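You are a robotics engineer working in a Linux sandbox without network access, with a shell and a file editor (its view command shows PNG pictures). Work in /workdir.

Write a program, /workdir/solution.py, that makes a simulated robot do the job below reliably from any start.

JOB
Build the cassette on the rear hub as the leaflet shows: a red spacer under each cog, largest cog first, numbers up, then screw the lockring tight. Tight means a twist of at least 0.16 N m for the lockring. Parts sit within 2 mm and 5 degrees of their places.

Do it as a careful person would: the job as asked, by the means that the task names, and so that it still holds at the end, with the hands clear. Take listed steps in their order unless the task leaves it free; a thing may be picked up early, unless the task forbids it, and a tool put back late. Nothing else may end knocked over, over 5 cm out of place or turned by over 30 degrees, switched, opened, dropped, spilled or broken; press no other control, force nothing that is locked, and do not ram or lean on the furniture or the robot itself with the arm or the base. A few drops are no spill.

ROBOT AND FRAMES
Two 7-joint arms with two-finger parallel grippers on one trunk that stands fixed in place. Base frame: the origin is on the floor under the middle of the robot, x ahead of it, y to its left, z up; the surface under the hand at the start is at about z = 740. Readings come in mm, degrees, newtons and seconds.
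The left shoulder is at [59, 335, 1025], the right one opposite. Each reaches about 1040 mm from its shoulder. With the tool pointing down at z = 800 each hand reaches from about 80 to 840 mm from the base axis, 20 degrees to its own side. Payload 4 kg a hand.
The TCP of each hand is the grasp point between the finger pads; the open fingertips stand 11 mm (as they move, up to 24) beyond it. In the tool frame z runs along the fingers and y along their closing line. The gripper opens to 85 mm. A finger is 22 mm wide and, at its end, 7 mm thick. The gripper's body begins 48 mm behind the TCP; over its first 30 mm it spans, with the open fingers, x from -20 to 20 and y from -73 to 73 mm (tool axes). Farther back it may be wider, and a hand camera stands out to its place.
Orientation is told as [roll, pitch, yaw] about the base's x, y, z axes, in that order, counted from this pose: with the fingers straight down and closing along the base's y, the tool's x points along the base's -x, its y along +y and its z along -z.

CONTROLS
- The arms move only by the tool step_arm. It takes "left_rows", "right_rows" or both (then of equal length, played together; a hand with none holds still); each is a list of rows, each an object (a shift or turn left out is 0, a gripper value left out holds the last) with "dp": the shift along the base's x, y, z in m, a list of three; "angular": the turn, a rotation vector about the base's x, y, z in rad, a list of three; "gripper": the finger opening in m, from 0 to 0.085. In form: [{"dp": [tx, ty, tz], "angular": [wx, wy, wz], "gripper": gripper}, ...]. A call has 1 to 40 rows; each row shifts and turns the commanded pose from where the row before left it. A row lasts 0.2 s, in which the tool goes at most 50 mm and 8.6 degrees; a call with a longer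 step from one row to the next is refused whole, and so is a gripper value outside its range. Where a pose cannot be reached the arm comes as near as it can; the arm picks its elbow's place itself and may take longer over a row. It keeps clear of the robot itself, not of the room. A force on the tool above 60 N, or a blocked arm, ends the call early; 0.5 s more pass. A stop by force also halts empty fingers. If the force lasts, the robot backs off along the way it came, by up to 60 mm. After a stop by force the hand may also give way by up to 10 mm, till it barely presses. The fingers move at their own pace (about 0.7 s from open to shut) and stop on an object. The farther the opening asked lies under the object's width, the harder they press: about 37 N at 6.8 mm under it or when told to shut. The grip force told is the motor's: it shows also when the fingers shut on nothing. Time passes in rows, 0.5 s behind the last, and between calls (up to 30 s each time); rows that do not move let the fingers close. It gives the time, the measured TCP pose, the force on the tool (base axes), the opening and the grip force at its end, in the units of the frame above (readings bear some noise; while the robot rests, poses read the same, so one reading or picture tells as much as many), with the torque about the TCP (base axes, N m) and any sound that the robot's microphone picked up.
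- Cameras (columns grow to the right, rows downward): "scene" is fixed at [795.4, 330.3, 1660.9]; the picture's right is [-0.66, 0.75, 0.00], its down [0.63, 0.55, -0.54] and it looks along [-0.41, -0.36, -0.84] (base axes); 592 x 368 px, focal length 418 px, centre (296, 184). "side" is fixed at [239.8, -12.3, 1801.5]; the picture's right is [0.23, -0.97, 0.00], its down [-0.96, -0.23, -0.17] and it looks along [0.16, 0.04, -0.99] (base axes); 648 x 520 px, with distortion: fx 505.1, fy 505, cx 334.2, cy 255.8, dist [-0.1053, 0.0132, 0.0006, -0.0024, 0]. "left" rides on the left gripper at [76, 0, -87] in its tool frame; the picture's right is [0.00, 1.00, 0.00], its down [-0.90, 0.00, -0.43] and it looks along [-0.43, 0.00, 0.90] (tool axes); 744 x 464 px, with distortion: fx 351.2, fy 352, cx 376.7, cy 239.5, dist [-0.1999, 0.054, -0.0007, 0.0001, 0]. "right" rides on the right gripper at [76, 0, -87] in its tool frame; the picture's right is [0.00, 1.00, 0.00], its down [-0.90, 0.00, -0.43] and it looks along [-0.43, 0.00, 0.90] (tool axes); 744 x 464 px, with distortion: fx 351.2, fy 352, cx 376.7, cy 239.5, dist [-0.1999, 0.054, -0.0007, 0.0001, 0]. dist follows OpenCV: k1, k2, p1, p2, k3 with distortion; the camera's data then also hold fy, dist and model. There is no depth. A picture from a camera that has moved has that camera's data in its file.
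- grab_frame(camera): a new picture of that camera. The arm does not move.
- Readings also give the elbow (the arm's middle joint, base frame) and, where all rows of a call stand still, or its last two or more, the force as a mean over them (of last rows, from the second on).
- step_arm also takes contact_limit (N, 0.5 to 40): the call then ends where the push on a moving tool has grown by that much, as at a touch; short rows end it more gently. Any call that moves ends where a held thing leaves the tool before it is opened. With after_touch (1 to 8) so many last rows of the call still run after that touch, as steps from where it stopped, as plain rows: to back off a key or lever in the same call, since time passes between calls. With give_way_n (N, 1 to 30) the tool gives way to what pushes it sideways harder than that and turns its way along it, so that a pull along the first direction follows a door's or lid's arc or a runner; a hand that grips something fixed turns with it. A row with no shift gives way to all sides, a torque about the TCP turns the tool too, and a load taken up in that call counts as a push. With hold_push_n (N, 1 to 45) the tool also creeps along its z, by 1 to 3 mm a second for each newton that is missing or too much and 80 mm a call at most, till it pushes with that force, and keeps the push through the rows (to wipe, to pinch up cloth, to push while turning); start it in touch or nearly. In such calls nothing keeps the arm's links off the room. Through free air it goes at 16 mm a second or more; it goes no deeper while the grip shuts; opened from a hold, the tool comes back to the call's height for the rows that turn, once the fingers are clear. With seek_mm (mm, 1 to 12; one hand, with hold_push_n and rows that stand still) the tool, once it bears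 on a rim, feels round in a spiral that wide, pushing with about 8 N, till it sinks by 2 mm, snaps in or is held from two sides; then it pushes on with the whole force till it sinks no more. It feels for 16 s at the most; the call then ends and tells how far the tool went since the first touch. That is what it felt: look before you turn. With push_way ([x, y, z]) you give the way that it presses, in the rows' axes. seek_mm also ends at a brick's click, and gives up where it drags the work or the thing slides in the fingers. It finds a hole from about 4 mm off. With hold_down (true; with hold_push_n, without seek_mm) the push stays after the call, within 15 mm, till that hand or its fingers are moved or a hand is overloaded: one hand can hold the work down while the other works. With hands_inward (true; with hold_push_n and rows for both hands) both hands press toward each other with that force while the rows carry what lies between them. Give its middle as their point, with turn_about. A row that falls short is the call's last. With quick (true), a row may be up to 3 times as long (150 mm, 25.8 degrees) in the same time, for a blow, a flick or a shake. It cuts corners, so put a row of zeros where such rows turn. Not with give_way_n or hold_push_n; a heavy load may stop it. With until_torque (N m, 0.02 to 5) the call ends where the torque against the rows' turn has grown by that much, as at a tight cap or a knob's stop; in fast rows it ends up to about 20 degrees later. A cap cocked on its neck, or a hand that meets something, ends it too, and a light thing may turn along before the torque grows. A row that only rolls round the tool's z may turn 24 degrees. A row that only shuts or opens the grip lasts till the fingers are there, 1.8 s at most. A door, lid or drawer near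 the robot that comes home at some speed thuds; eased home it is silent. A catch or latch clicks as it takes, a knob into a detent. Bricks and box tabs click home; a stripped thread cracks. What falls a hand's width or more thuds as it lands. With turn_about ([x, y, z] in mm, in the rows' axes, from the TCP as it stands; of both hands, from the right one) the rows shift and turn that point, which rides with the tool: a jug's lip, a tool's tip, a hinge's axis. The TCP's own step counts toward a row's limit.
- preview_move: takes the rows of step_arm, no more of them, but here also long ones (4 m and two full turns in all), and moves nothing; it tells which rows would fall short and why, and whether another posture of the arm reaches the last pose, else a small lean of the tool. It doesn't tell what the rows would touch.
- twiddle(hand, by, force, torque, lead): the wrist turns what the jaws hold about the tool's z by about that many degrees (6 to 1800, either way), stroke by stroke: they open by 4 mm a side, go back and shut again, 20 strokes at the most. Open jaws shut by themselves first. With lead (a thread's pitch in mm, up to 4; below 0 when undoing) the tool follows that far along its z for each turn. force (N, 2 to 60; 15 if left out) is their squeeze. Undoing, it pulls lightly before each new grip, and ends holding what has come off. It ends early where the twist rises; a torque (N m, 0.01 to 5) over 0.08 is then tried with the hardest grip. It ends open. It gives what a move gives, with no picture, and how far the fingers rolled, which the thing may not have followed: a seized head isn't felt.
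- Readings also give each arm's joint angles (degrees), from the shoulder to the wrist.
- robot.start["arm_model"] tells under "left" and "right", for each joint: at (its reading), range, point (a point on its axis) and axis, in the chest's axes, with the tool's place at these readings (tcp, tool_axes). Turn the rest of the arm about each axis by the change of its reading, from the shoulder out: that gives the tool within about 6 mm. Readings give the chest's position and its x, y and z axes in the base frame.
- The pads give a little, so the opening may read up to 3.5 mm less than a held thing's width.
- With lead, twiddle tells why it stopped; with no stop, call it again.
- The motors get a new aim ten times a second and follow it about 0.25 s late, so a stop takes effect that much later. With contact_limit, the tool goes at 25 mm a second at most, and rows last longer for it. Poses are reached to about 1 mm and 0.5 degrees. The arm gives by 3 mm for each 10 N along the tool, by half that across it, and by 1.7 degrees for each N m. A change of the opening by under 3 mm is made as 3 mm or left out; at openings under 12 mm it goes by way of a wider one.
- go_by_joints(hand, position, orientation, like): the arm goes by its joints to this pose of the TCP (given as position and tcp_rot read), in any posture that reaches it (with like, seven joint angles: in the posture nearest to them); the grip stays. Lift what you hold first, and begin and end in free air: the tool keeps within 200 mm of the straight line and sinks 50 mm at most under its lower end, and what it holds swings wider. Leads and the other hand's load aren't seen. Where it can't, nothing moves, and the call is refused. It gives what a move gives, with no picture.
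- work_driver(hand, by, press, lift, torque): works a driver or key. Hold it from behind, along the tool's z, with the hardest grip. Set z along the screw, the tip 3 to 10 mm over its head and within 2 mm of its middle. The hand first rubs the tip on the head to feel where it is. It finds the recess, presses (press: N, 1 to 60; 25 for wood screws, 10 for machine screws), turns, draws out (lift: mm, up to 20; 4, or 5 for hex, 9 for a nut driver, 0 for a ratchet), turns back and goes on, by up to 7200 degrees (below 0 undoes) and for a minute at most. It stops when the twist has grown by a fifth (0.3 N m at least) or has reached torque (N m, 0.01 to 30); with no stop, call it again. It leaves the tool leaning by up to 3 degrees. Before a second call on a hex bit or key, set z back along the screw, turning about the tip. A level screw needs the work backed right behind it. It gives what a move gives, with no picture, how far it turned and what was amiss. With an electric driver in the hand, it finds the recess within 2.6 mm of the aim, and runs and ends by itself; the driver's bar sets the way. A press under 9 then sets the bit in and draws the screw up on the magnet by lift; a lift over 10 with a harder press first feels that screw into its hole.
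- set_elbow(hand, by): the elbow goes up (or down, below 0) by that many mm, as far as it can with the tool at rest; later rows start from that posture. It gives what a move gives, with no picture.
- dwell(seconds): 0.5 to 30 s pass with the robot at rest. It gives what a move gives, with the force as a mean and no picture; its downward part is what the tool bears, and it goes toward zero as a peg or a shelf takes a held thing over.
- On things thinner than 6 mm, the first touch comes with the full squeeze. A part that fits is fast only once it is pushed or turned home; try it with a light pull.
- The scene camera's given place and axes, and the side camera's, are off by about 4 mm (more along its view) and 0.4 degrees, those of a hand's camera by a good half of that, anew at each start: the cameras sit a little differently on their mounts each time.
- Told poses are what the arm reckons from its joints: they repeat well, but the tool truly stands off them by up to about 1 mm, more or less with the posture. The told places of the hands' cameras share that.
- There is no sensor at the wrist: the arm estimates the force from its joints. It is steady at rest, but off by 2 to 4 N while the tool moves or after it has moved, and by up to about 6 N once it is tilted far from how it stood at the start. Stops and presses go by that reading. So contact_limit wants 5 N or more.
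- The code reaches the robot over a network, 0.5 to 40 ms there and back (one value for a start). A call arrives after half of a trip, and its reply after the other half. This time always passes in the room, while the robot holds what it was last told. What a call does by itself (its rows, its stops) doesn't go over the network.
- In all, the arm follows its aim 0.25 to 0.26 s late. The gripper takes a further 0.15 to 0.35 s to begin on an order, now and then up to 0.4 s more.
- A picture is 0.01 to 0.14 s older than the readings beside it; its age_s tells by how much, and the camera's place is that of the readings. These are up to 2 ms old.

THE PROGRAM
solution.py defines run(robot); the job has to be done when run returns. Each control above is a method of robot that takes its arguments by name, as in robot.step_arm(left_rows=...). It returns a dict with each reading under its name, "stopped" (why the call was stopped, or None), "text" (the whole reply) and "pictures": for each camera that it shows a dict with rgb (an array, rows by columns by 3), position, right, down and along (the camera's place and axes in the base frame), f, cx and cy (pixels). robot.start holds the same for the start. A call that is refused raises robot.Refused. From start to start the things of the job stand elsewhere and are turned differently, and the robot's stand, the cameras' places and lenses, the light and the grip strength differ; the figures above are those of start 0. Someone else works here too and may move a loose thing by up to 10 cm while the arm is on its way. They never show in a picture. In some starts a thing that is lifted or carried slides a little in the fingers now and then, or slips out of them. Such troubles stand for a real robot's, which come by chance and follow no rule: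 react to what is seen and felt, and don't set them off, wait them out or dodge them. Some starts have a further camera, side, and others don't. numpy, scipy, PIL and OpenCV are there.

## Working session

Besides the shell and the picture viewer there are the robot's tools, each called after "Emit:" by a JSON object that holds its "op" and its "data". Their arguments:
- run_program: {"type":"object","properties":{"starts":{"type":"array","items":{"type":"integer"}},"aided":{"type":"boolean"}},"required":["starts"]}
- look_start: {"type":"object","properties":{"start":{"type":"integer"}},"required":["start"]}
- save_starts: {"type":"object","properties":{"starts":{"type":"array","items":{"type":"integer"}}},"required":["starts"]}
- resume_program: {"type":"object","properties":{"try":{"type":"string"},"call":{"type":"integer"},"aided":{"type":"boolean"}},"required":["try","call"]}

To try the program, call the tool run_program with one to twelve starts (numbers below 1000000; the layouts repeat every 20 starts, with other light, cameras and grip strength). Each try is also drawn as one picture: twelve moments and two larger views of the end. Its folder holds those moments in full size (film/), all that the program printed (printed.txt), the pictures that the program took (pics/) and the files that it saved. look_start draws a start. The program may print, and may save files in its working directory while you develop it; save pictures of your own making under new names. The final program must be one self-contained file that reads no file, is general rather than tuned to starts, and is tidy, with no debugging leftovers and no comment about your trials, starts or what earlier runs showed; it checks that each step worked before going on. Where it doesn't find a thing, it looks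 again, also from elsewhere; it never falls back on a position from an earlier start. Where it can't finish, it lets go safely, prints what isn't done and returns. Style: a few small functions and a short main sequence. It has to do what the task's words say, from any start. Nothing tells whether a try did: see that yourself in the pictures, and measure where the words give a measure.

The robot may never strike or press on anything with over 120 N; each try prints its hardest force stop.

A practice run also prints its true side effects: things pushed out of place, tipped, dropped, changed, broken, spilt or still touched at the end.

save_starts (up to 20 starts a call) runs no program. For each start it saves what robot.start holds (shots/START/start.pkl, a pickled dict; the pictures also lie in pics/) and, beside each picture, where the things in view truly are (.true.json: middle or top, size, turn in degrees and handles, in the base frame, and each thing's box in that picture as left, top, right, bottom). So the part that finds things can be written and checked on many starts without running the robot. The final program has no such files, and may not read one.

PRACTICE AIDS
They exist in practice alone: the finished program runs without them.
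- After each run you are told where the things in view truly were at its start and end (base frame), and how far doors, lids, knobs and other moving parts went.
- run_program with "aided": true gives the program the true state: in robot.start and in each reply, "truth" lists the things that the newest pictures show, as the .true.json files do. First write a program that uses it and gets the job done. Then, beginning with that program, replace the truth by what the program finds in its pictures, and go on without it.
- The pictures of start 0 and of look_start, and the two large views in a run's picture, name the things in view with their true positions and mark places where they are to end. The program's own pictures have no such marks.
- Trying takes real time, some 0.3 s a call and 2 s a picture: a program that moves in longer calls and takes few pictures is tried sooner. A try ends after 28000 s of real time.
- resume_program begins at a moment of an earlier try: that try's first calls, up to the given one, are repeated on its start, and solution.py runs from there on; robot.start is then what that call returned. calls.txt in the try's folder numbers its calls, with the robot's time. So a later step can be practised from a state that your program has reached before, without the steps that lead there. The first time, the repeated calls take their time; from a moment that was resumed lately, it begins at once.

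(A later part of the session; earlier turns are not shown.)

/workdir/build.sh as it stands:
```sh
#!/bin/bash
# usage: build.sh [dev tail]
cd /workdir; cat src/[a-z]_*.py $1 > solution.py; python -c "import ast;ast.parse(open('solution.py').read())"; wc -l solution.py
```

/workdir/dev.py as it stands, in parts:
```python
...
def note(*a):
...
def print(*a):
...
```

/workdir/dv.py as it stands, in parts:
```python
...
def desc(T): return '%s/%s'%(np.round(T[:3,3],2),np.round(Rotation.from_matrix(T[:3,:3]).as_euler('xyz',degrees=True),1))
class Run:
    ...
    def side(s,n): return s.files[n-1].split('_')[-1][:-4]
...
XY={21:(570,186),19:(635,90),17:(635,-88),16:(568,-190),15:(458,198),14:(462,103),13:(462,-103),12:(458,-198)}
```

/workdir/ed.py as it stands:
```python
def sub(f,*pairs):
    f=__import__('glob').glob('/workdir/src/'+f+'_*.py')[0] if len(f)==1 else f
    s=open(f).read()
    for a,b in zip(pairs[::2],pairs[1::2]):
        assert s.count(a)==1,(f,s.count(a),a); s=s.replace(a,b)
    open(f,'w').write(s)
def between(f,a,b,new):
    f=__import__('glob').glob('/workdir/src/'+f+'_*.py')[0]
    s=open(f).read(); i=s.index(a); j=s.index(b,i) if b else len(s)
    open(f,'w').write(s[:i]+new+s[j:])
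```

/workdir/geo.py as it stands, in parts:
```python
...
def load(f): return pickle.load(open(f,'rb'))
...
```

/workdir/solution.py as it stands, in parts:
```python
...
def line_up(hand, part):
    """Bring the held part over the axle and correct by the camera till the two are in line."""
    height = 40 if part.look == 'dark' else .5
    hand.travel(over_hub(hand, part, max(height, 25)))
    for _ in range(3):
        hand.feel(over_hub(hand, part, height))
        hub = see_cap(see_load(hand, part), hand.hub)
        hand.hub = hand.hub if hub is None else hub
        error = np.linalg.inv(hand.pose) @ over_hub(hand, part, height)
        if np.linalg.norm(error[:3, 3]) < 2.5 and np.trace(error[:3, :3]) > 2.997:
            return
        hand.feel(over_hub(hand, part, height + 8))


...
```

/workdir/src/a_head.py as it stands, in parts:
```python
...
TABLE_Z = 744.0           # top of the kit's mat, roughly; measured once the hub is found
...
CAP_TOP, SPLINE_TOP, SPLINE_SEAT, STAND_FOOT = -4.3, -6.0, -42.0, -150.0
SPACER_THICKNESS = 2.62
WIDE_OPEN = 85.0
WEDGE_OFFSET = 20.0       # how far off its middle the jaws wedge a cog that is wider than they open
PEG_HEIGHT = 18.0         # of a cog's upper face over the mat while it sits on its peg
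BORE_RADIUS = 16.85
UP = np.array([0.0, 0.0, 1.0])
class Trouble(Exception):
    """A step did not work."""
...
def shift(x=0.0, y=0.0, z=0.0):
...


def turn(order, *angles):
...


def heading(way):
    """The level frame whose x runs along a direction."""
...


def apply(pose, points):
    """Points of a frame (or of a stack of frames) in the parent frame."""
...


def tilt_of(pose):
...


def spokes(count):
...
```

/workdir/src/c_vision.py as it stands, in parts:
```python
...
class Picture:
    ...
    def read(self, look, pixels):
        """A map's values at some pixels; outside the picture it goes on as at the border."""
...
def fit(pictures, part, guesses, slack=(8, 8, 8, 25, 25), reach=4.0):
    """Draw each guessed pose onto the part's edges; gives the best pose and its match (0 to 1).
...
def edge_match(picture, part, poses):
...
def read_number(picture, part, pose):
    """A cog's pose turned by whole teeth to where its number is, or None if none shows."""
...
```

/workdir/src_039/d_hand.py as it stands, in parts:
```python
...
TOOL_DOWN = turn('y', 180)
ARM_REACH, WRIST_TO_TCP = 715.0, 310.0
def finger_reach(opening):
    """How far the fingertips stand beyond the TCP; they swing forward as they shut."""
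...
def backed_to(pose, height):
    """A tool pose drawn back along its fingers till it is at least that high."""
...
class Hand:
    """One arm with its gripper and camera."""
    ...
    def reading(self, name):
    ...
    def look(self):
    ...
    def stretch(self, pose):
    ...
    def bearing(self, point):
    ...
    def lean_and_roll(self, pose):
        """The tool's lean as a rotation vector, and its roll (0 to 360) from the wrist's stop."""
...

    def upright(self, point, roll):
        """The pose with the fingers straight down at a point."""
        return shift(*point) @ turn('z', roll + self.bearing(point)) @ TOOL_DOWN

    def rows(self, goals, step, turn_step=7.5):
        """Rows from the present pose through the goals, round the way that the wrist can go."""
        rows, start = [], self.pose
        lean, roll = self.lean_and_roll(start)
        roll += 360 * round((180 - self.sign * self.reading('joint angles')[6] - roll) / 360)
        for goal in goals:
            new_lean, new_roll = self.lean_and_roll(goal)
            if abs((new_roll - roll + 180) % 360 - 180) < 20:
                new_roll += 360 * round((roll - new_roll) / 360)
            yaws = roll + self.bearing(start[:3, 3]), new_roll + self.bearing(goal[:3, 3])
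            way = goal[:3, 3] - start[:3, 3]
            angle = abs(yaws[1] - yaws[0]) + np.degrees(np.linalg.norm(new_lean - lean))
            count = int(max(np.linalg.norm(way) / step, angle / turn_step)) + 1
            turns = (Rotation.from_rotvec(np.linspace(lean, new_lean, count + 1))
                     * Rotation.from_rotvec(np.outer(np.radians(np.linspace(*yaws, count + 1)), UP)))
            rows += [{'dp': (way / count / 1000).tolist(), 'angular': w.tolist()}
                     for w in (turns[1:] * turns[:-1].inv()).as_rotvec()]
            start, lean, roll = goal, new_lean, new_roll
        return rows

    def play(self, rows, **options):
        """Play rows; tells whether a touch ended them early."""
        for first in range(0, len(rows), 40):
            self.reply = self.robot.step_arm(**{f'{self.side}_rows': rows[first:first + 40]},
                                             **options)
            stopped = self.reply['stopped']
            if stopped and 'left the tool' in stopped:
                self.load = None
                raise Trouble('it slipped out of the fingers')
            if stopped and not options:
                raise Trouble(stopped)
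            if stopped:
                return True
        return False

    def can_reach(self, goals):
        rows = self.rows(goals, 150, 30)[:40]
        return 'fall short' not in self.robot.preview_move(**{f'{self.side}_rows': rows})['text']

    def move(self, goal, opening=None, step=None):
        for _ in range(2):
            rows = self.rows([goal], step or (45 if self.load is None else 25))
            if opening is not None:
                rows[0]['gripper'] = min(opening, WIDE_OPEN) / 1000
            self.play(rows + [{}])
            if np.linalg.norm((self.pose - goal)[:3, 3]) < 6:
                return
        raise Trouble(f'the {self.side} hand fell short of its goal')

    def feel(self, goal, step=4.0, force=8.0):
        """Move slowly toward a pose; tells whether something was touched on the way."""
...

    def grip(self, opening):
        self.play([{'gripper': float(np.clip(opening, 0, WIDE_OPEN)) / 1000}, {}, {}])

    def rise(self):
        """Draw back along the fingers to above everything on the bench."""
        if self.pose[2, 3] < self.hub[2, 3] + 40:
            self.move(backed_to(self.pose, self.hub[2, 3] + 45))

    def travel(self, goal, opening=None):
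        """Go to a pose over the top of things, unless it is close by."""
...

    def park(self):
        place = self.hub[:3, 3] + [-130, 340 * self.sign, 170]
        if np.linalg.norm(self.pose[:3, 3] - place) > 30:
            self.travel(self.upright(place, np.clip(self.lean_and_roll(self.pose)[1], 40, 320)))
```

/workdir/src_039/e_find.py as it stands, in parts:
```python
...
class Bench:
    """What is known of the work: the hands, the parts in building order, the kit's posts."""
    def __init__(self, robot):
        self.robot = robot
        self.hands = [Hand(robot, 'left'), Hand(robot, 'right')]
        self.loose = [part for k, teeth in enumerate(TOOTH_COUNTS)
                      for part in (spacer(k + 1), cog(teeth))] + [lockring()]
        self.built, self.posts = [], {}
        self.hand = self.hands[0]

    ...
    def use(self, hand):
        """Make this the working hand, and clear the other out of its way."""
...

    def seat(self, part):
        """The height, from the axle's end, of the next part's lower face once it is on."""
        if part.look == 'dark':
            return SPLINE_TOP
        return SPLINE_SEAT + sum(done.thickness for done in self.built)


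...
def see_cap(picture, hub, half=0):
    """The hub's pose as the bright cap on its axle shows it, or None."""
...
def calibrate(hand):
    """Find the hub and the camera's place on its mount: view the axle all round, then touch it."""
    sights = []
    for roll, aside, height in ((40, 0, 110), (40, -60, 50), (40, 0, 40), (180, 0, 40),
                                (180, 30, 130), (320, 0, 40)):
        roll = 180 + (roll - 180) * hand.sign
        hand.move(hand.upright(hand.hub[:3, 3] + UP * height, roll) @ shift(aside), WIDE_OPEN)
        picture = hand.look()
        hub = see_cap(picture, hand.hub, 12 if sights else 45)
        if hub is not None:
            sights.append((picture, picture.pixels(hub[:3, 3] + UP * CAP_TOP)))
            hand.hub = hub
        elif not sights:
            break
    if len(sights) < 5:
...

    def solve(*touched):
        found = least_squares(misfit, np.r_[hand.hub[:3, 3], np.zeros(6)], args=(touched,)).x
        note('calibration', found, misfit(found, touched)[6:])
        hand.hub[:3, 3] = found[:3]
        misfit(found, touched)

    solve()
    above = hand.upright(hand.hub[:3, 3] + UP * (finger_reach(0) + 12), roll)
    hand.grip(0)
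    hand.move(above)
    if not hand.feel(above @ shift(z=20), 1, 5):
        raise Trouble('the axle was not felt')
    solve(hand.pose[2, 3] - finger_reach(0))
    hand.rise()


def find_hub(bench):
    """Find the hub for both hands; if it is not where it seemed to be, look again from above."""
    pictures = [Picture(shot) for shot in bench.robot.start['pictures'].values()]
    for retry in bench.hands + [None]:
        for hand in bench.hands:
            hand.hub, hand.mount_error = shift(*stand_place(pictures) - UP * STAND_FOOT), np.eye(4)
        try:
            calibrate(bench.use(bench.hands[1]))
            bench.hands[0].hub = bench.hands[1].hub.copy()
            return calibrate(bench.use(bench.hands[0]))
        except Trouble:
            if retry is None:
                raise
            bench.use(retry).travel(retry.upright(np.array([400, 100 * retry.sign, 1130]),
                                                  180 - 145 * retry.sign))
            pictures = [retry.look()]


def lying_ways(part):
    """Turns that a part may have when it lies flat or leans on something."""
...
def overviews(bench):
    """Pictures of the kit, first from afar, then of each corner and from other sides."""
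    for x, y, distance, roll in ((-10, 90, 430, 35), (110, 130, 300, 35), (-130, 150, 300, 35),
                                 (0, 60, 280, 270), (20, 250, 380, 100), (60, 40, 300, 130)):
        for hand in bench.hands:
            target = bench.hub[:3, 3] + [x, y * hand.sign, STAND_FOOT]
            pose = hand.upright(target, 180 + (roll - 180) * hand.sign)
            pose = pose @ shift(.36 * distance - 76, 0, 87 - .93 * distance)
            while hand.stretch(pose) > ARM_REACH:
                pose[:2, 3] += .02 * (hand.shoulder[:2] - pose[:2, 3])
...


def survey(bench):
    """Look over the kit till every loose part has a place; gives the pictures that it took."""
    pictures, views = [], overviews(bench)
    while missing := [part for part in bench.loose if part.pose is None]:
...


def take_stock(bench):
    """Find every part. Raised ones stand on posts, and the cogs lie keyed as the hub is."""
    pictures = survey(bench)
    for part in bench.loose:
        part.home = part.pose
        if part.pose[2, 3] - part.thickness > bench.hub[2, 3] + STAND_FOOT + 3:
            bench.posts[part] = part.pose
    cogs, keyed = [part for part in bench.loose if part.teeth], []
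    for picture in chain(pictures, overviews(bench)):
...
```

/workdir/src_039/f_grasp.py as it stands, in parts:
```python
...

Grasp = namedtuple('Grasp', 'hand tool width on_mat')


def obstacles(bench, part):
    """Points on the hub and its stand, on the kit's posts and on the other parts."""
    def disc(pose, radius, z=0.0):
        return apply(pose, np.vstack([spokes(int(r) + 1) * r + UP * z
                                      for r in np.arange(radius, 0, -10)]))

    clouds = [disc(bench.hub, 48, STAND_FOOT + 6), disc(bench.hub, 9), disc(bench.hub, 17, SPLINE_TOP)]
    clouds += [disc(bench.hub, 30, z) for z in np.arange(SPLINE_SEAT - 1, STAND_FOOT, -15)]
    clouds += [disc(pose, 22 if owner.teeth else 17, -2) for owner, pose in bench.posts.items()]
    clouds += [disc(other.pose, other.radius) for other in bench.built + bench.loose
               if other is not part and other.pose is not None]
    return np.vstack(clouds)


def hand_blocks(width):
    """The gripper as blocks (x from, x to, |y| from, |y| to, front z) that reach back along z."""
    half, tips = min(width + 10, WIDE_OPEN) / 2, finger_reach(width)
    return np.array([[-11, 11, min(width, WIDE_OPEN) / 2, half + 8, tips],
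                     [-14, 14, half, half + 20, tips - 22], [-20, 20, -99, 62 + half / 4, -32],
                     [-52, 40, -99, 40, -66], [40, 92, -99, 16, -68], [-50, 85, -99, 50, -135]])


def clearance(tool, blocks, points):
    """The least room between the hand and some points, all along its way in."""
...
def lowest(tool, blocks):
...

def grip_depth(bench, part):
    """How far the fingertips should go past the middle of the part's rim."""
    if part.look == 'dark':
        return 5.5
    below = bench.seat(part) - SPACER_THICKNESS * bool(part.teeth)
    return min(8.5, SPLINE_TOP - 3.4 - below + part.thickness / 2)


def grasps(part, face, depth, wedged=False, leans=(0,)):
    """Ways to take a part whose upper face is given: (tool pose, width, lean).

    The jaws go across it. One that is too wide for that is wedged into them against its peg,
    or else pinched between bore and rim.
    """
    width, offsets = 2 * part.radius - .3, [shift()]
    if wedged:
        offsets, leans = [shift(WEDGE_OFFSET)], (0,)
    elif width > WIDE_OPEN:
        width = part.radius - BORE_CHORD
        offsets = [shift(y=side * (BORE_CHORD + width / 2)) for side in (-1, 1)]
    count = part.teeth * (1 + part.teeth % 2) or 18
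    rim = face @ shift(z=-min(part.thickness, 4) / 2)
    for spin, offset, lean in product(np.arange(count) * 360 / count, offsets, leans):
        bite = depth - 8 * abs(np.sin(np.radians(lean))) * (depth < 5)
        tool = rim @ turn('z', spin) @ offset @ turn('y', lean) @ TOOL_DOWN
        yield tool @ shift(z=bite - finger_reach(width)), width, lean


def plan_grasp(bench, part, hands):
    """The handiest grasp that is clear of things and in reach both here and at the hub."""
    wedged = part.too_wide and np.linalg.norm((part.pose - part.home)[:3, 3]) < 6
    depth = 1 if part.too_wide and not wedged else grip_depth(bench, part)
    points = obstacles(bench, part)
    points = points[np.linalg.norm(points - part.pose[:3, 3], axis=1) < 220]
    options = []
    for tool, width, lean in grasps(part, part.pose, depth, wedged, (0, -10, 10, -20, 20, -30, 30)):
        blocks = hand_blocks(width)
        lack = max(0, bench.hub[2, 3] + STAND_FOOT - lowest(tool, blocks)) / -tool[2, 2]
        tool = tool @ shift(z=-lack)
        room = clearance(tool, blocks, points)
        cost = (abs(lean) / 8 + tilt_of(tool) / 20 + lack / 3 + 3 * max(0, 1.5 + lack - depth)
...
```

```bash
cd /workdir; python - <<'E'
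exec(open('ed.py').read())
between('d','    def upright(','    def rows(','''    def down_at(self, point, roll, offset=np.eye(4)):
        """The fingers straight down at a point, or leaning outward as far as the reach demands."""
        for lean in range(0, 40, 2):
            pose = shift(*point) @ turn('zyz', roll, -lean, self.bearing(point)) @ TOOL_DOWN @ offset
            if self.stretch(pose) < ARM_REACH:
                break
        return pose

''')
between('d','    def play(','    def can_reach(','''    def play(self, rows, **options):
        """Play rows; tells whether a touch ended them early."""
        for first in range(0, len(rows), 40):
            self.reply = self.robot.step_arm(**{f'{self.side}_rows': rows[first:first + 40]},
                                             **options)
            stopped = self.reply['stopped']
            if not stopped:
                continue
            if 'left the tool' in stopped and self.load is not None:
                self.load = None
                raise Trouble('it slipped out of the fingers')
            if 'left the tool' not in stopped and not options:
                raise Trouble(stopped)
            return 'left the tool' not in stopped
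        return False

''')
between('d','    def grip(','    def rise(','''    def grip(self, opening):
        """Open or shut the jaws, going on where rubbing fingertips end the call early."""
        for _ in range(3):
            self.play([{'gripper': float(np.clip(opening, 0, WIDE_OPEN)) / 1000}, {}, {}])
            if not self.reply['stopped']:
                return

''')
between('d','    def park(',None,'''    def park(self):
        place = self.hub[:3, 3] + [-130, 380 * self.sign, 170]
        if np.linalg.norm(self.pose[:3, 3] - place) > 30:
            with suppress(Trouble):
                self.travel(self.down_at(place, np.clip(self.lean_and_roll(self.pose)[1], 40, 320)))


''')
sub('d','for _ in range(2):\n            rows','for _ in range(3):\n            rows')

sub('e','''    def seat(self''','''    def upright_hand(self):
        """Work with a hand that reaches the hub with its fingers straight down."""
        over = self.hub @ shift(z=60) @ TOOL_DOWN
        return self.use(min(self.hands, key=lambda hand: (max(hand.stretch(over), ARM_REACH),
                                                          hand is not self.hand)))

    def seat(self''',
'            return SPLINE_TOP\n','            return SPLINE_TOP - 1.5\n',
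"hand.move(hand.upright(hand.hub[:3, 3] + UP * height, roll) @ shift(aside), WIDE_OPEN)",
"hand.move(hand.down_at(hand.hub[:3, 3], roll, shift(aside, 0, -height)), WIDE_OPEN)",
"above = hand.upright(hand.hub[:3, 3] + UP * (finger_reach(0) + 12), roll)","above = hand.down_at(hand.hub[:3, 3], roll, shift(z=-finger_reach(0) - 12))",
"solve(hand.pose[2, 3] - finger_reach(0))","solve((hand.pose @ shift(z=finger_reach(0)))[2, 3] - .08 * tilt_of(above))",
"retry.upright(","retry.down_at(")
between('e',"            pose = hand.upright(target",'\n\ndef survey','''            offset = shift(.36 * distance - 76, 0, 87 - .93 * distance)
            with suppress(Trouble):
                bench.use(hand).travel(hand.down_at(target, 180 + (roll - 180) * hand.sign, offset),
                                       WIDE_OPEN)
            yield hand.look()
''')
between('e',"    for part in bench.loose:\n        part.home",'    cogs, keyed','''    bench.posts = [(part.pose, 22 if part.teeth else 17) for part in bench.loose[:-1]
                   if bench.height(part) > 5]
''')
sub('e',"self.built, self.posts = [], {}","self.built, self.posts = [], []",
'''    def seat(self''','''    def height(self, part):
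        """How far a part's lower face is over the mat."""
        return part.pose[2, 3] - part.thickness - self.hub[2, 3] - STAND_FOOT

    def seat(self''')

between('f','Grasp =','def hand_blocks','''Grasp = namedtuple('Grasp', 'hand tool width on_mat')


def obstacles(bench, part):
    """Points near a part: on the hub and its stand, the posts, the leaflets and the other parts."""
    def disc(pose, radius, z=0.0):
        return apply(pose, np.vstack([spokes(int(r) + 1) * r + UP * z
                                      for r in np.arange(radius, 0, -10)]))

    hub, mat = bench.hub, bench.hub @ shift(z=STAND_FOOT)
    clouds = [disc(mat, 48, 6), disc(hub, 9), disc(hub, 17, SPLINE_TOP), disc(mat @ shift(117), 13, 11)]
    clouds += [disc(hub, 30, z) for z in np.arange(SPLINE_SEAT - 1, STAND_FOOT, -15)]
    clouds += [disc(pose, radius, -2) for pose, radius in bench.posts]
    clouds += [disc(other.pose, other.radius) for other in bench.built + bench.loose
               if other is not part and other.pose is not None]
    clouds += [apply(mat, np.array([[182 + .6 * z, y, z] for z in range(0, 260, 20)
                                    for y in range(-500, 500, 20)]))]
    points = np.vstack(clouds)
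    return points[np.linalg.norm(points - part.pose[:3, 3], axis=1) < 260]


''')
between('f','def grip_depth',None,'''def grip_depth(bench, part):
    """How far past the middle of its rim to take a part, so that it still gets onto the splines."""
    if part.look == 'dark':
        return 5.5
    below = bench.seat(part) - SPACER_THICKNESS * bool(part.teeth)
    return np.clip(SPLINE_TOP - 3.4 - below + part.thickness / 2, 3.5, 8.5)


def grasps(part, face, depth, style):
    """Ways to take a part whose upper face is given: (tool pose, width, lean).

    'across' it; 'wedged', for a cog on its peg that is wider than the jaws open; 'by corners' of
    the pads on two teeth, for a cog that lies flat; or 'pinched' by them between bore and tooth.
    """
    count, odd = part.teeth or 18, part.teeth % 2
    place, width, leans, corner = shift(), 2 * part.radius - .3, (0, -10, 10, -20, 20, -30, 30), 0
    if style == 'wedged':
        leans = leans[:5]
    elif style == 'by corners':
        place = turn('z', (180 - 90 * odd) / count) @ shift(odd * part.radius * np.pi / 2 / count)
        leans, corner = leans[5:], 9.6
    elif style == 'pinched':
        place = turn('z', 180 / count) @ shift(y=-(part.radius + BORE_RADIUS) / 2)
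        width, leans, corner = part.radius - BORE_RADIUS, leans[5:], 9.6
    rim = face @ shift(z=-min(part.thickness, 4) / 2)
    flips = (0, 180) if odd else (0,)
    for spin, flip, lean in product(np.arange(count) * 360 / count, flips, leans):
        bite = depth - 8 * abs(np.sin(np.radians(lean))) * (depth < 5 and not corner)
        tool = rim @ turn('z', spin) @ place @ turn('z', flip) @ shift(WEDGE_OFFSET * (style == 'wedged'))
        tool = tool @ turn('y', lean) @ TOOL_DOWN
        yield tool @ shift(corner * np.sign(lean), 0, bite - finger_reach(width)), width, lean


def grasp_style(bench, part):
    """How the part can be taken where it lies, and how deep."""
    if part.too_wide:
        on_peg = abs(bench.height(part) + part.thickness - PEG_HEIGHT) < 4 and tilt_of(part.pose) < 4
        return (grip_depth(bench, part), 'wedged') if on_peg else (0, 'pinched')
    if part.teeth and bench.height(part) < 3:
        return 0, 'by corners'
    return grip_depth(bench, part), 'across'


def awkwardness(bench, hand, route):
    """A cost for going through poses near the arm's limits, far round or far to the other side."""
    rolls = np.array([hand.lean_and_roll(pose)[1] for pose in [hand.pose] + route])
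    stretches = np.array([hand.stretch(pose) for pose in route])
    across = hand.sign * (bench.hub - route[0])[1, 3]
    return (np.abs(rolls[1] - [rolls[0], 180 - 145 * hand.sign]).sum() / 200 + stretches.max() / 200
            + max(0, stretches.max() - ARM_REACH, 290 - stretches.min(), abs(rolls[1:] - 180).max() - 165)
            + max(0, across - 110) / 20)


def plan_grasp(bench, part, hands):
    """The handiest grasp that is clear of things and in reach both here and at the hub."""
    points, (depth, style), options = obstacles(bench, part), grasp_style(bench, part), []
    for tool, width, lean in grasps(part, part.pose, depth, style):
        blocks = hand_blocks(width)
        lack = max(0, bench.hub[2, 3] + STAND_FOOT - lowest(tool, blocks))
        tool = shift(z=lack) @ tool
        room = min(clearance(pose, blocks, points) for pose in (tool, shift(z=8) @ tool))
        cost = abs(lean) / 8 + tilt_of(tool) / 20 + lack / 3 + .5 * max(0, 4 - room) + 3 * max(0, -room)
        cost += 3 * max(0, 1.5 + lack - depth) + (lean > 0) * .5
        cost += sum(2 * (np.trace(tool[:3, :3].T @ old[:3, :3]) > 2.8) for old in part.tried)
        for hand in hands:
            route = [backed_to(tool, hand.hub[2, 3] + 45), tool,
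                     hand.hub @ shift(z=30) @ np.linalg.inv(part.pose) @ tool]
            options.append((cost + awkwardness(bench, hand, route), route,
                            Grasp(hand, tool, width, lack > 0 or depth == 0)))
    options.sort(key=lambda option: option[0])
    refused = []
    for cost, route, grasp in options:
        if not any(old.hand is grasp.hand and old.tool[:3, 2] @ grasp.tool[:3, 2] > .99 for old in refused):
            if bench.use(grasp.hand).can_reach(route):
                note('plan', part.name, style, grasp.hand.side, grasp.tool @ TOOL_DOWN, 'cost', cost, 'room', clearance(grasp.tool, hand_blocks(grasp.width), points))
                return grasp
            refused.append(grasp)
    raise Trouble('it is out of reach')


''')
E
cat > src/g_steps.py <<'E'
# ---------------------------------------------------------------- picking up

def examine(bench, part):
    """Measure a loose part from two sides close by, and look for a cog's number."""
    hand, tool, width, _ = plan_grasp(bench, part, bench.hands)
    height = max(hand.hub[2, 3] + 45 - part.pose[2, 3], 80)
    aside = 60 if tool[2, 0] < -.25 else -76
    roll = np.clip(hand.lean_and_roll(tool)[1], 30, 330)
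    hand.travel(hand.down_at(part.pose[:3, 3] + UP * height, roll, shift(aside)), WIDE_OPEN)
    pictures = [hand.look()]
    hand.travel(tool @ shift(z=-55), width + 7)
    pictures.append(hand.look())
    pose, match = fit(pictures, part, [part.pose, *shift(*part.pose[:3, 3]) @ lying_ways(part)], reach=5)
    note('examine', part.name, pose, match, [float(edge_match(p, part, pose[None])[0]) for p in pictures])
    if tilt_of(pose) < 3:
        pose = shift(*pose[:3, 3]) @ heading(pose[:, 0])
    numbered = [read_number(picture, part, pose) for picture in pictures if part.teeth]
    numbered = [found for found in numbered if found is not None]
    if match < (.5 if numbered else .65):
        part.doubted.append(part.pose)
        raise Trouble('it is not where it was seen')
    part.pose, part.keyed = (numbered[-1], True) if numbered else (pose, not part.teeth)


def wedge(hand, tool):
    """Take a cog that is wider than the open jaws: push them onto its rim, against its peg."""
    ahead = heading(tool[:, 0])[:3, 0]
    hand.travel(shift(*-7 * ahead) @ tool @ shift(z=-45), WIDE_OPEN)
    hand.feel(shift(*3 * UP - 7 * ahead) @ tool)
    hand.move(shift(*3 * UP - ahead) @ tool, step=2)
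    pushed = shift(*17 * ahead - 5 * UP) @ tool
    hand.play(hand.rows([pushed], 2) + [{}])
    back = (hand.pose - pushed)[:3, 3] - .5 * ahead
    hand.play([{'dp': (back / 5000).tolist()}] * 5 + [{}] * 2)
    return hand.reading('finger_gap') > WIDE_OPEN + .7


def clasp(hand, tool, width, on_mat):
    """Feel down to a grasp, right to the mat for a part that lies there, and shut the jaws."""
    hand.travel(tool @ shift(z=-45), width + 7)
    hand.feel(shift(z=4) @ tool)
    hand.feel(shift(z=-8 * on_mat) @ tool, 1.5, 5)
    if (hand.pose - tool)[2, 3] > 3.5:
        return False
    hand.grip(width - 11)
    return abs(hand.reading('finger_gap') - width) < 3.5


def pick(bench, part):
    """Examine the part, take it and lift it."""
    examine(bench, part)
    hand, tool, width, on_mat = plan_grasp(bench, part, [bench.hand])
    part.tried.append(tool)
    holds = wedge(hand, tool) if width > WIDE_OPEN else clasp(hand, tool, width, on_mat)
    note('picked', hand.pose @ TOOL_DOWN, hand.reading('finger_gap'), hand.reading('contact_force'))
    if not holds:
        hand.grip(width + 7)
        raise Trouble('the grasp missed')
    hand.load = np.linalg.inv(hand.pose) @ part.pose
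    hand.move(shift(z=8) @ hand.pose, step=4)
    hand.rise()


def let_go(hand):
    """Release the held part, drawing the jaws off one that is wedged in them, and go up."""
    hand.load = None
    if hand.reading('finger_gap') > WIDE_OPEN:
        back = -1.5e-3 * heading(hand.pose[:, 0])[:3, 0]
        hand.play([{'dp': back.tolist()}] * 11, contact_limit=40)
    hand.grip(hand.reading('finger_gap') + 7)
    hand.move(shift(z=10) @ hand.pose, step=10)
    hand.rise()


def turn_over(bench, part):
    """Pass the held part to the other hand, which takes it from its other face."""
    giver, taker = bench.hand, bench.hands[bench.hand is bench.hands[0]]
    meeting = turn('x', -90 * giver.sign) @ TOOL_DOWN
    meeting = shift(470, 0, 1060) @ turn('z', np.degrees((meeting @ giver.load)[0, 2]) / 2 * giver.sign) @ meeting
    giver.move(meeting @ shift(z=-100))
    face = meeting @ giver.load @ shift(z=-part.thickness) @ turn('y', 180)
    held = giver.reading('finger_gap')

    def fingertips(tool, width):
        return apply(np.linalg.inv(face) @ tool,
                     np.array([[0, side * (width / 2 + 4), finger_reach(width)] for side in (-1, 1)]))

    def merit(grasp):
        tool, width, lean = grasp
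        apart = np.linalg.norm(fingertips(tool, width)[:, None] - fingertips(meeting, held), axis=-1)
        return min(apart.min(), 35) + tool[:3, 0] @ [-2, 0, 3] + 30 * tool[1, 2] * giver.sign

    how = (2.5, 'pinched') if part.too_wide else (grip_depth(bench, part), 'across')
    tool, width, _ = max(grasps(part, face, *how), key=merit)
    note('meeting', meeting, tool, face)
    taker.move(tool @ shift(z=-100), width + 12)
    giver.move(meeting)
    taker.move(tool @ shift(z=-30))
    taker.feel(tool, 2)
    taker.grip(width - 11)
    note('taken', taker.pose, giver.pose, taker.reading('finger_gap'), taker.reading('contact_force'))
    if abs(taker.reading('finger_gap') - width) < 3.5:
        taker.load, giver.load, bench.hand = np.linalg.inv(taker.pose) @ face, None, taker
    empty = giver if bench.hand is taker else taker
    empty.grip(empty.reading('finger_gap') + 12)
    empty.move(empty.pose @ shift(z=-100), step=20)
    empty.park()
    bench.hand.move(bench.hand.down_at(bench.hub[:3, 3] + UP * 90, 180 - 145 * bench.hand.sign))
    see_load(bench.hand, part)


def fetch(bench, part):
    """Get the part into a hand, number up."""
    pick(bench, part)
    if not part.keyed:
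        see_load(bench.hand, part)
    if not part.keyed:
        turn_over(bench, part)
    if not part.keyed:
        raise Trouble('its number does not show')


def set_down(bench, part):
    """If the part is still held, put it back where it was taken."""
    hand = bench.hand
    if hand.load is not None:
        with suppress(Trouble):
            hand.travel(part.tried[-1] @ shift(z=-45))
            hand.feel(part.tried[-1], 2)
        let_go(hand)


# ---------------------------------------------------------------- putting on

def see_load(hand, part):
    """Measure how the part sits in the fingers, where it may have slid; gives the picture."""
    picture, tool = hand.look(), hand.pose
    pivot = shift(*hand.load[:3, 3])
    guesses = [tool @ shift(x, 0, z) @ pivot @ turn('y', pitch) @ np.linalg.inv(pivot) @ hand.load
               for x, z, pitch in product((0, -6, 6), (0, -6, 6), (0, -14, 14, -30, 30))]
    pose, match = fit([picture], part, [guess @ spin for guess in guesses for spin in part.spins])
    note('load', np.linalg.inv(tool @ hand.load) @ pose, match)
    if match < .5:
        raise Trouble('it is not seen in the fingers')
    numbered = read_number(picture, part, pose) if part.teeth else None
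    hand.load = np.linalg.inv(tool) @ (pose if numbered is None else numbered)
    part.keyed |= numbered is not None
    return picture


def over_hub(hand, part, height, aside=(0, 0)):
    """The tool pose that holds the part square over the hub, its lower face at that height."""
    return hand.hub @ shift(*aside, height + part.thickness) @ np.linalg.inv(hand.load)


def line_up(hand, part):
    """Bring the held part over the axle and correct by the camera till the two are in line."""
    height = 40 if part.look == 'dark' else .5
    hand.travel(over_hub(hand, part, max(height, 25)))
    for _ in range(3):
        hand.feel(over_hub(hand, part, height))
        hub = see_cap(see_load(hand, part), hand.hub)
        hand.hub = hand.hub if hub is None else hub
        error = np.linalg.inv(hand.pose) @ over_hub(hand, part, height)
        if np.linalg.norm(error[:3, 3]) < 2.5 and np.trace(error[:3, :3]) > 2.997:
            return
        hand.feel(over_hub(hand, part, height + 8))


def slide_on(bench, part):
    """Lower the part onto the splines; where it bears on their ends, feel for the way in."""
    hand, room = bench.hand, SPLINE_TOP - bench.seat(part)
    bore_free = part.look != 'dark' and hand.reading('finger_gap') > part.radius

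    def depth():
        return hand.hub[2, 3] + SPLINE_TOP + part.thickness - (hand.pose @ hand.load)[2, 3]

    def is_on():
        note('depth', depth(), hand.reading('contact_force'))
        if depth() < 4.5:
            see_load(hand, part)
            note('seen', depth(), np.linalg.inv(hand.hub) @ hand.pose @ hand.load)
        return depth() > 1.3 and tilt_of(hand.pose @ hand.load) < 4

    for aside in [(0, 0), *spokes(5)[:, :2] * .8, *spokes(7)[:, :2] * 1.6]:
        for height in (3.5, 2.3, 1.3):
            hand.feel(over_hub(hand, part, SPLINE_TOP + height, aside), 2, 6)
        note('aim', np.linalg.inv(hand.hub) @ hand.pose @ hand.load)
        push = 12 if part.teeth and not part.too_wide else 8
        hand.feel(over_hub(hand, part, SPLINE_TOP - min(room + 2.5, 7), aside), 1, push)
        if not bore_free or is_on():
            break
        if not part.too_wide:
            hand.play([{}] * 2, hold_push_n=8, seek_mm=2, push_way=[0, 0, -1])
            note('sought', hand.reply['stopped'])
            if is_on():
                break
    if depth() > 4.5:
        hand.feel(shift(z=min(0, depth() - room)) @ hand.pose, 2, 8)
    note('down', depth(), np.linalg.inv(hand.hub) @ hand.pose @ hand.load)


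def press_top(hand, opening, force):
    """Press the fingertips down on both sides of the axle; gives the height that they reach."""
    above = hand.hub @ shift(z=finger_reach(opening) + 10) @ TOOL_DOWN
    hand.travel(above @ shift(z=-10), opening)
    hand.grip(opening)
    hand.feel(above @ shift(z=10 - SPLINE_SEAT), 2, force)
    height = hand.pose[2, 3] - finger_reach(opening) - hand.hub[2, 3]
    note('pressed', height, hand.reading('contact_force'))
    hand.grip(opening + 15)
    hand.rise()
    return height


def looks_seated(bench, part):
    """Whether the camera shows the part level at its place, and whether it shows it at all."""
    hand = bench.upright_hand()
    hand.travel(hand.hub @ shift(z=45) @ TOOL_DOWN, WIDE_OPEN)
    picture = hand.look()
    hub = see_cap(picture, hand.hub)
    seat = (hand.hub if hub is None else hub) @ shift(z=bench.seat(part) + part.thickness)
    pose, match = fit([picture], part, seat, (.3, .3, 4, 3, 3), 2)
    pose = read_number(picture, part, pose) if part.teeth else pose
    note('seated', None if pose is None else np.linalg.inv(seat) @ pose, match)
    if pose is None or match < .45:
        return False, False
    error = np.linalg.inv(seat) @ pose
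    return np.linalg.norm(error[:3, 3]) < 2.2 and np.trace(error[:3, :3]) > 2.99, True


def is_seated(bench, part, released):
    """Look whether the part lies at its place; if it should and does not, press it down."""
    seated, seen = looks_seated(bench, part)
    if seated or not (seen or released):
        return seated
    top = press_top(bench.hand, 28 if part.look == 'dark' else 36.5, 12)
    return abs(top + .4 - bench.seat(part) - part.thickness) < 1.2 or looks_seated(bench, part)[0]


def put_on(bench, part):
    """Take one part to its place on the hub; after a mishap, find it again and start over."""
    for _ in range(8):
        survey(bench)
        released = False
        try:
            fetch(bench, part)
            line_up(bench.hand, part)
            slide_on(bench, part)
            released = True
            let_go(bench.hand)
        except (Trouble, bench.robot.Refused) as trouble:
            print(f'{part.name}: {trouble}')
            set_down(bench, part)
        if is_seated(bench, part, released):
            part.pose = bench.hub @ shift(z=bench.seat(part) + part.thickness)
            bench.loose.remove(part)
            bench.built.append(part)
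            note('## on the hub:', part.name)
            return
        part.pose = None
    raise Trouble(f'the {part.name} could not be put on')


# ---------------------------------------------------------------- tightening

def resists(hand, tool):
    """Grip the lockring and turn on slowly; gives the mean twist that it bears."""
    hand.travel(tool @ shift(z=-15), 55)
    hand.feel(tool, 2)
    hand.grip(28)
    twists = []
    for _ in range(6):
        hand.play([{'angular': [0, 0, -np.radians(1.5)]}] * 2)
        twists.append(hand.reading('ft_torque')[2])
    hand.grip(55)
    note('twists', np.array(twists))
    return np.mean(twists[1:])


def tighten(bench):
    """Screw the lockring down till the twist rises, and feel that it is down and tight."""
    hand = bench.upright_hand()
    tool = hand.down_at(hand.hub[:3, 3] + UP * (SPLINE_TOP + 2 + finger_reach(40)), 180)
    for _ in range(7):
        hand.travel(tool @ shift(z=-15), 55)
        hand.feel(tool, 2)
        hand.reply = bench.robot.twiddle(hand=hand.side, by=540, force=30, torque=.35, lead=1.0)
        note('twiddle', hand.reply['stopped'], hand.pose @ TOOL_DOWN, hand.reading('finger_gap'))
        if hand.reply['stopped'] and resists(hand, tool) > .3:
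            if press_top(hand, 28, 6) < SPLINE_TOP + 7.5:
                return
    raise Trouble('the lockring does not come tight')


def run(robot):
    bench = Bench(robot)
    try:
        find_hub(bench)
        take_stock(bench)
        while bench.loose:
            put_on(bench, bench.loose[0])
        tighten(bench)
        print('The cassette is built and the lockring is tight.')
    except (Trouble, robot.Refused) as trouble:
        print(f'Not done, as {trouble}:', *(f'{part.name},' for part in bench.loose), 'tightening.')
    for hand in bench.hands:
        with suppress(Trouble, robot.Refused):
            hand.grip(WIDE_OPEN)
            hand.park()
E
./build.sh dev.py; sed -n 1,200p src/f_grasp.py | grep -n "on_mat\|lack" | head
```

```text
1067 solution.py
3:Grasp = namedtuple('Grasp', 'hand tool width on_mat')
103:        lack = max(0, bench.hub[2, 3] + STAND_FOOT - lowest(tool, blocks))
104:        tool = shift(z=lack) @ tool
106:        cost = abs(lean) / 8 + tilt_of(tool) / 20 + lack / 3 + .5 * max(0, 4 - room) + 3 * max(0, -room)
107:        cost += 3 * max(0, 1.5 + lack - depth) + (lean > 0) * .5
113:                            Grasp(hand, tool, width, lack > 0 or depth == 0)))
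```

```bash
cd /workdir; python - <<'E'
exec(open('ed.py').read())
between('f','def grasp_style','def awkward','''def grasp_style(bench, part):
    """How deep and in which way the part can be taken where it lies."""
    flat = bench.height(part) < 3
    if not part.too_wide:
        return (0, 'by corners') if flat and part.teeth else (grip_depth(bench, part), 'across')
    if abs(bench.height(part) + part.thickness - PEG_HEIGHT) < 4 and tilt_of(part.pose) < 4:
        return grip_depth(bench, part), 'wedged'
    return 0 if flat else 1.5, 'pinched'


''')
sub('g',"return min(apart.min(), 35) + tool[:3, 0] @ [-2, 0, 3] + 30 * tool[1, 2] * giver.sign","return (min(apart.min(), 35) - abs(lean) / 8\n                + tool[:3, 0] @ [-2, 0, 3] + 30 * tool[1, 2] * giver.sign)",
"            hand.feel(part.tried[-1], 2)\n        let_go(hand)","            hand.feel(part.tried[-1], 2)\n        with suppress(Trouble):\n            hand.feel(shift(z=TABLE_Z - hand.pose[2, 3]) @ hand.pose, 2, 5)\n        let_go(hand)")
E
cat > t13.py <<'E'
exec(open('dv.py').read())
def note(*a): print(*[desc(x) if isinstance(x,np.ndarray) and x.shape==(4,4) else (round(float(x),1) if isinstance(x,float) else x) for x in a])
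class Rb:
    start=pickle.load(open('shots/0/start.pkl','rb'))
    def preview_move(s,**k): return {'text':''}
Hand.park=lambda s:None
def mk(o):
    b=Bench(Rb()); o=np.r_[o,0]
    for h in b.hands: h.hub=shift(*o+[525,0,894.5])
    sp=[(442,0),(374,0),(374,69),(374,-69),(374,138),(374,-138),(374,207),(374,-207)]
    for p in b.loose: p.pose=shift(*o+([*XY[p.teeth],762.4] if p.teeth else [*sp.pop(0),757.2] if p.look=='red' else [608,0,754.8]))
    b.posts=[(p.pose,22 if p.teeth else 17) for p in b.loose[:-1]]
    return b
if __name__=='__main__':
  for o in ((100,-100),(100,-50),(-100,-100)):
    b=mk(o); print(o); t=time.time()
    while b.loose:
        p=b.loose[0]; plan_grasp(b,p,b.hands); p.pose=b.hub@shift(z=b.seat(p)+p.thickness); b.built.append(b.loose.pop(0))
    print(time.time()-t)
E
python t13.py
```

```text
(100, -100)
plan spacer 1 across right [ 542.   -100.    769.06]/[ 0. -0.  0.] cost 4.8 room 1.2
plan 21T cog wedged left [671.53 106.38 763.97]/[ 0.  10.  85.7] cost 6.5 room 17.6
plan spacer 2 across right [ 474.   -100.    769.06]/[ 0. -0.  0.] cost 3.5 room 3.6
plan 19T cog across right [734.3  -10.   765.48]/[  0. -10.   0.] cost 5.4 room 15.7
plan spacer 3 across right [474.   -31.   769.06]/[ 0. -0.  0.] cost 3.5 room 3.6
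plan 17T cog across right [ 733.87 -187.79  768.03]/[  0.  -10.  -10.6] cost 5.1 room 4.5
plan spacer 4 across right [ 474.   -169.    769.06]/[ 0. -0.  0.] cost 3.5 room 3.6
plan 16T cog across right [ 668.   -290.    769.26]/[  0.    0.  -22.5] cost 3.3 room 12.4
plan spacer 5 across right [474.    38.   769.06]/[ 0. -0.  0.] cost 5.0 room 3.6
plan 15T cog across left [556.47  98.   770.16]/[  0. -10.   0.] cost 5.3 room 10.4
plan spacer 6 across right [ 474.   -238.    769.06]/[ -0.  -0. -20.] cost 3.5 room 3.6
plan 14T cog across right [562.     3.   771.23]/[ 0. -0.  0.] cost 3.3 room 6.9
plan spacer 7 across left [471.52 107.   769.95]/[  0. -10.   0.] cost 5.5 room 3.6
plan 13T cog across right [ 562.   -203.    773.59]/[ -0.    0.  -13.8] cost 3.3 room 4.0
plan spacer 8 across right [ 474.   -307.    774.06]/[ -0.  -0. -20.] cost 3.5 room 3.6
plan 12T cog across right [ 558.   -298.    777.83]/[ -0.   0. -30.] cost 3.3 room 4.4
plan lockring across right [ 709.41 -108.02  768.87]/[  0.  30. -80.] cost 28.9 room -3.4
3.237576961517334
(100, -50)
plan spacer 1 across right [542.   -50.   769.06]/[ 0. -0.  0.] cost 4.8 room 1.2
plan 21T cog wedged left [677.31 154.62 764.  ]/[ 0.  -0.  68.6] cost 4.1 room 18.6
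plan spacer 2 across right [474.   -50.   769.06]/[ 0. -0.  0.] cost 3.6 room 3.6
plan 19T cog across left [734.3   40.   765.48]/[  0. -10.   0.] cost 5.3 room 15.7
plan spacer 3 across right [474.    19.   769.06]/[ 0. -0.  0.] cost 3.7 room 3.6
plan 17T cog across right [ 733.87 -137.79  768.03]/[  0.  -10.  -10.6] cost 5.2 room 4.5
plan spacer 4 across right [ 474.   -119.    769.06]/[ 0. -0.  0.] cost 3.6 room 3.6
plan 16T cog across right [ 668.   -240.    769.26]/[  0.    0.  -22.5] cost 3.4 room 12.4
plan spacer 5 across right [474.    88.   769.06]/[ 0. -0.  0.] cost 5.1 room 3.6
plan 15T cog across left [556.47 148.   770.16]/[  0. -10.   0.] cost 5.2 room 10.4
plan spacer 6 across right [ 474.   -188.    769.06]/[ 0. -0.  0.] cost 3.6 room 3.6
plan 14T cog across right [562.    53.   771.23]/[ 0. -0.  0.] cost 3.5 room 6.9
plan spacer 7 across left [471.52 157.   769.95]/[  0. -10.   0.] cost 5.4 room 3.6
plan 13T cog across right [ 562.   -153.    773.59]/[ -0.    0.  -13.8] cost 3.4 room 4.0
plan spacer 8 across right [ 474.   -257.    774.06]/[ -0.  -0. -20.] cost 3.6 room 3.6
plan 12T cog across right [ 558.   -248.    777.83]/[ -0.   0. -30.] cost 3.5 room 4.4
plan lockring across right [709.41 -58.02 768.87]/[  0.  30. -80.] cost 29.2 room -3.4
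3.1923506259918213
(-100, -100)
plan spacer 1 across right [ 342.   -100.    769.06]/[ 0. -0.  0.] cost 4.0 room 1.2
plan 21T cog wedged left [490.  86. 764.]/[ 0. -0.  0.] cost 3.2 room 11.9
plan spacer 2 across right [ 274.   -100.    769.06]/[ 0. -0.  0.] cost 2.8 room 3.6
plan 19T cog across right [535.   -10.   765.54]/[ 0. -0.  0.] cost 3.2 room 18.5
plan spacer 3 across right [274.   -31.   769.06]/[ 0. -0.  0.] cost 2.9 room 3.6
plan 17T cog across right [ 535.   -188.    768.14]/[  0.   -0.  -10.6] cost 2.8 room 11.1
plan spacer 4 across left [ 274.   -169.    769.06]/[ -0.  -0. -20.] cost 3.4 room 3.6
plan 16T cog across right [ 468.   -290.    769.26]/[  0.    0.  -22.5] cost 2.5 room 12.4
plan spacer 5 across left [274.    38.   769.06]/[ -0.  -0. -20.] cost 3.3 room 3.6
plan 15T cog across left [358.    98.   770.29]/[  0.   0. -12.] cost 3.1 room 10.4
plan spacer 6 across left [ 274.   -238.    769.06]/[ -0.  -0. -20.] cost 5.1 room 3.6
plan 14T cog across right [362.     3.   771.23]/[ 0. -0.  0.] cost 2.7 room 6.9
plan spacer 7 across left [274.   107.   770.17]/[ -0.  -0. -20.] cost 3.3 room 3.6
plan 13T cog across right [ 362.   -203.    773.59]/[ 0. -0.  0.] cost 2.5 room 6.4
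plan spacer 8 across right [ 279.48 -311.6   775.53]/[  0.  20. -40.] cost 6.9 room 3.6
plan 12T cog across right [ 358.   -298.    777.83]/[ -0.   0. -30.] cost 2.5 room 4.4
plan lockring across right [ 510.83 -100.    768.84]/[  0. -10. 180.] cost 7.4 room 3.9
2.6726605892181396
```

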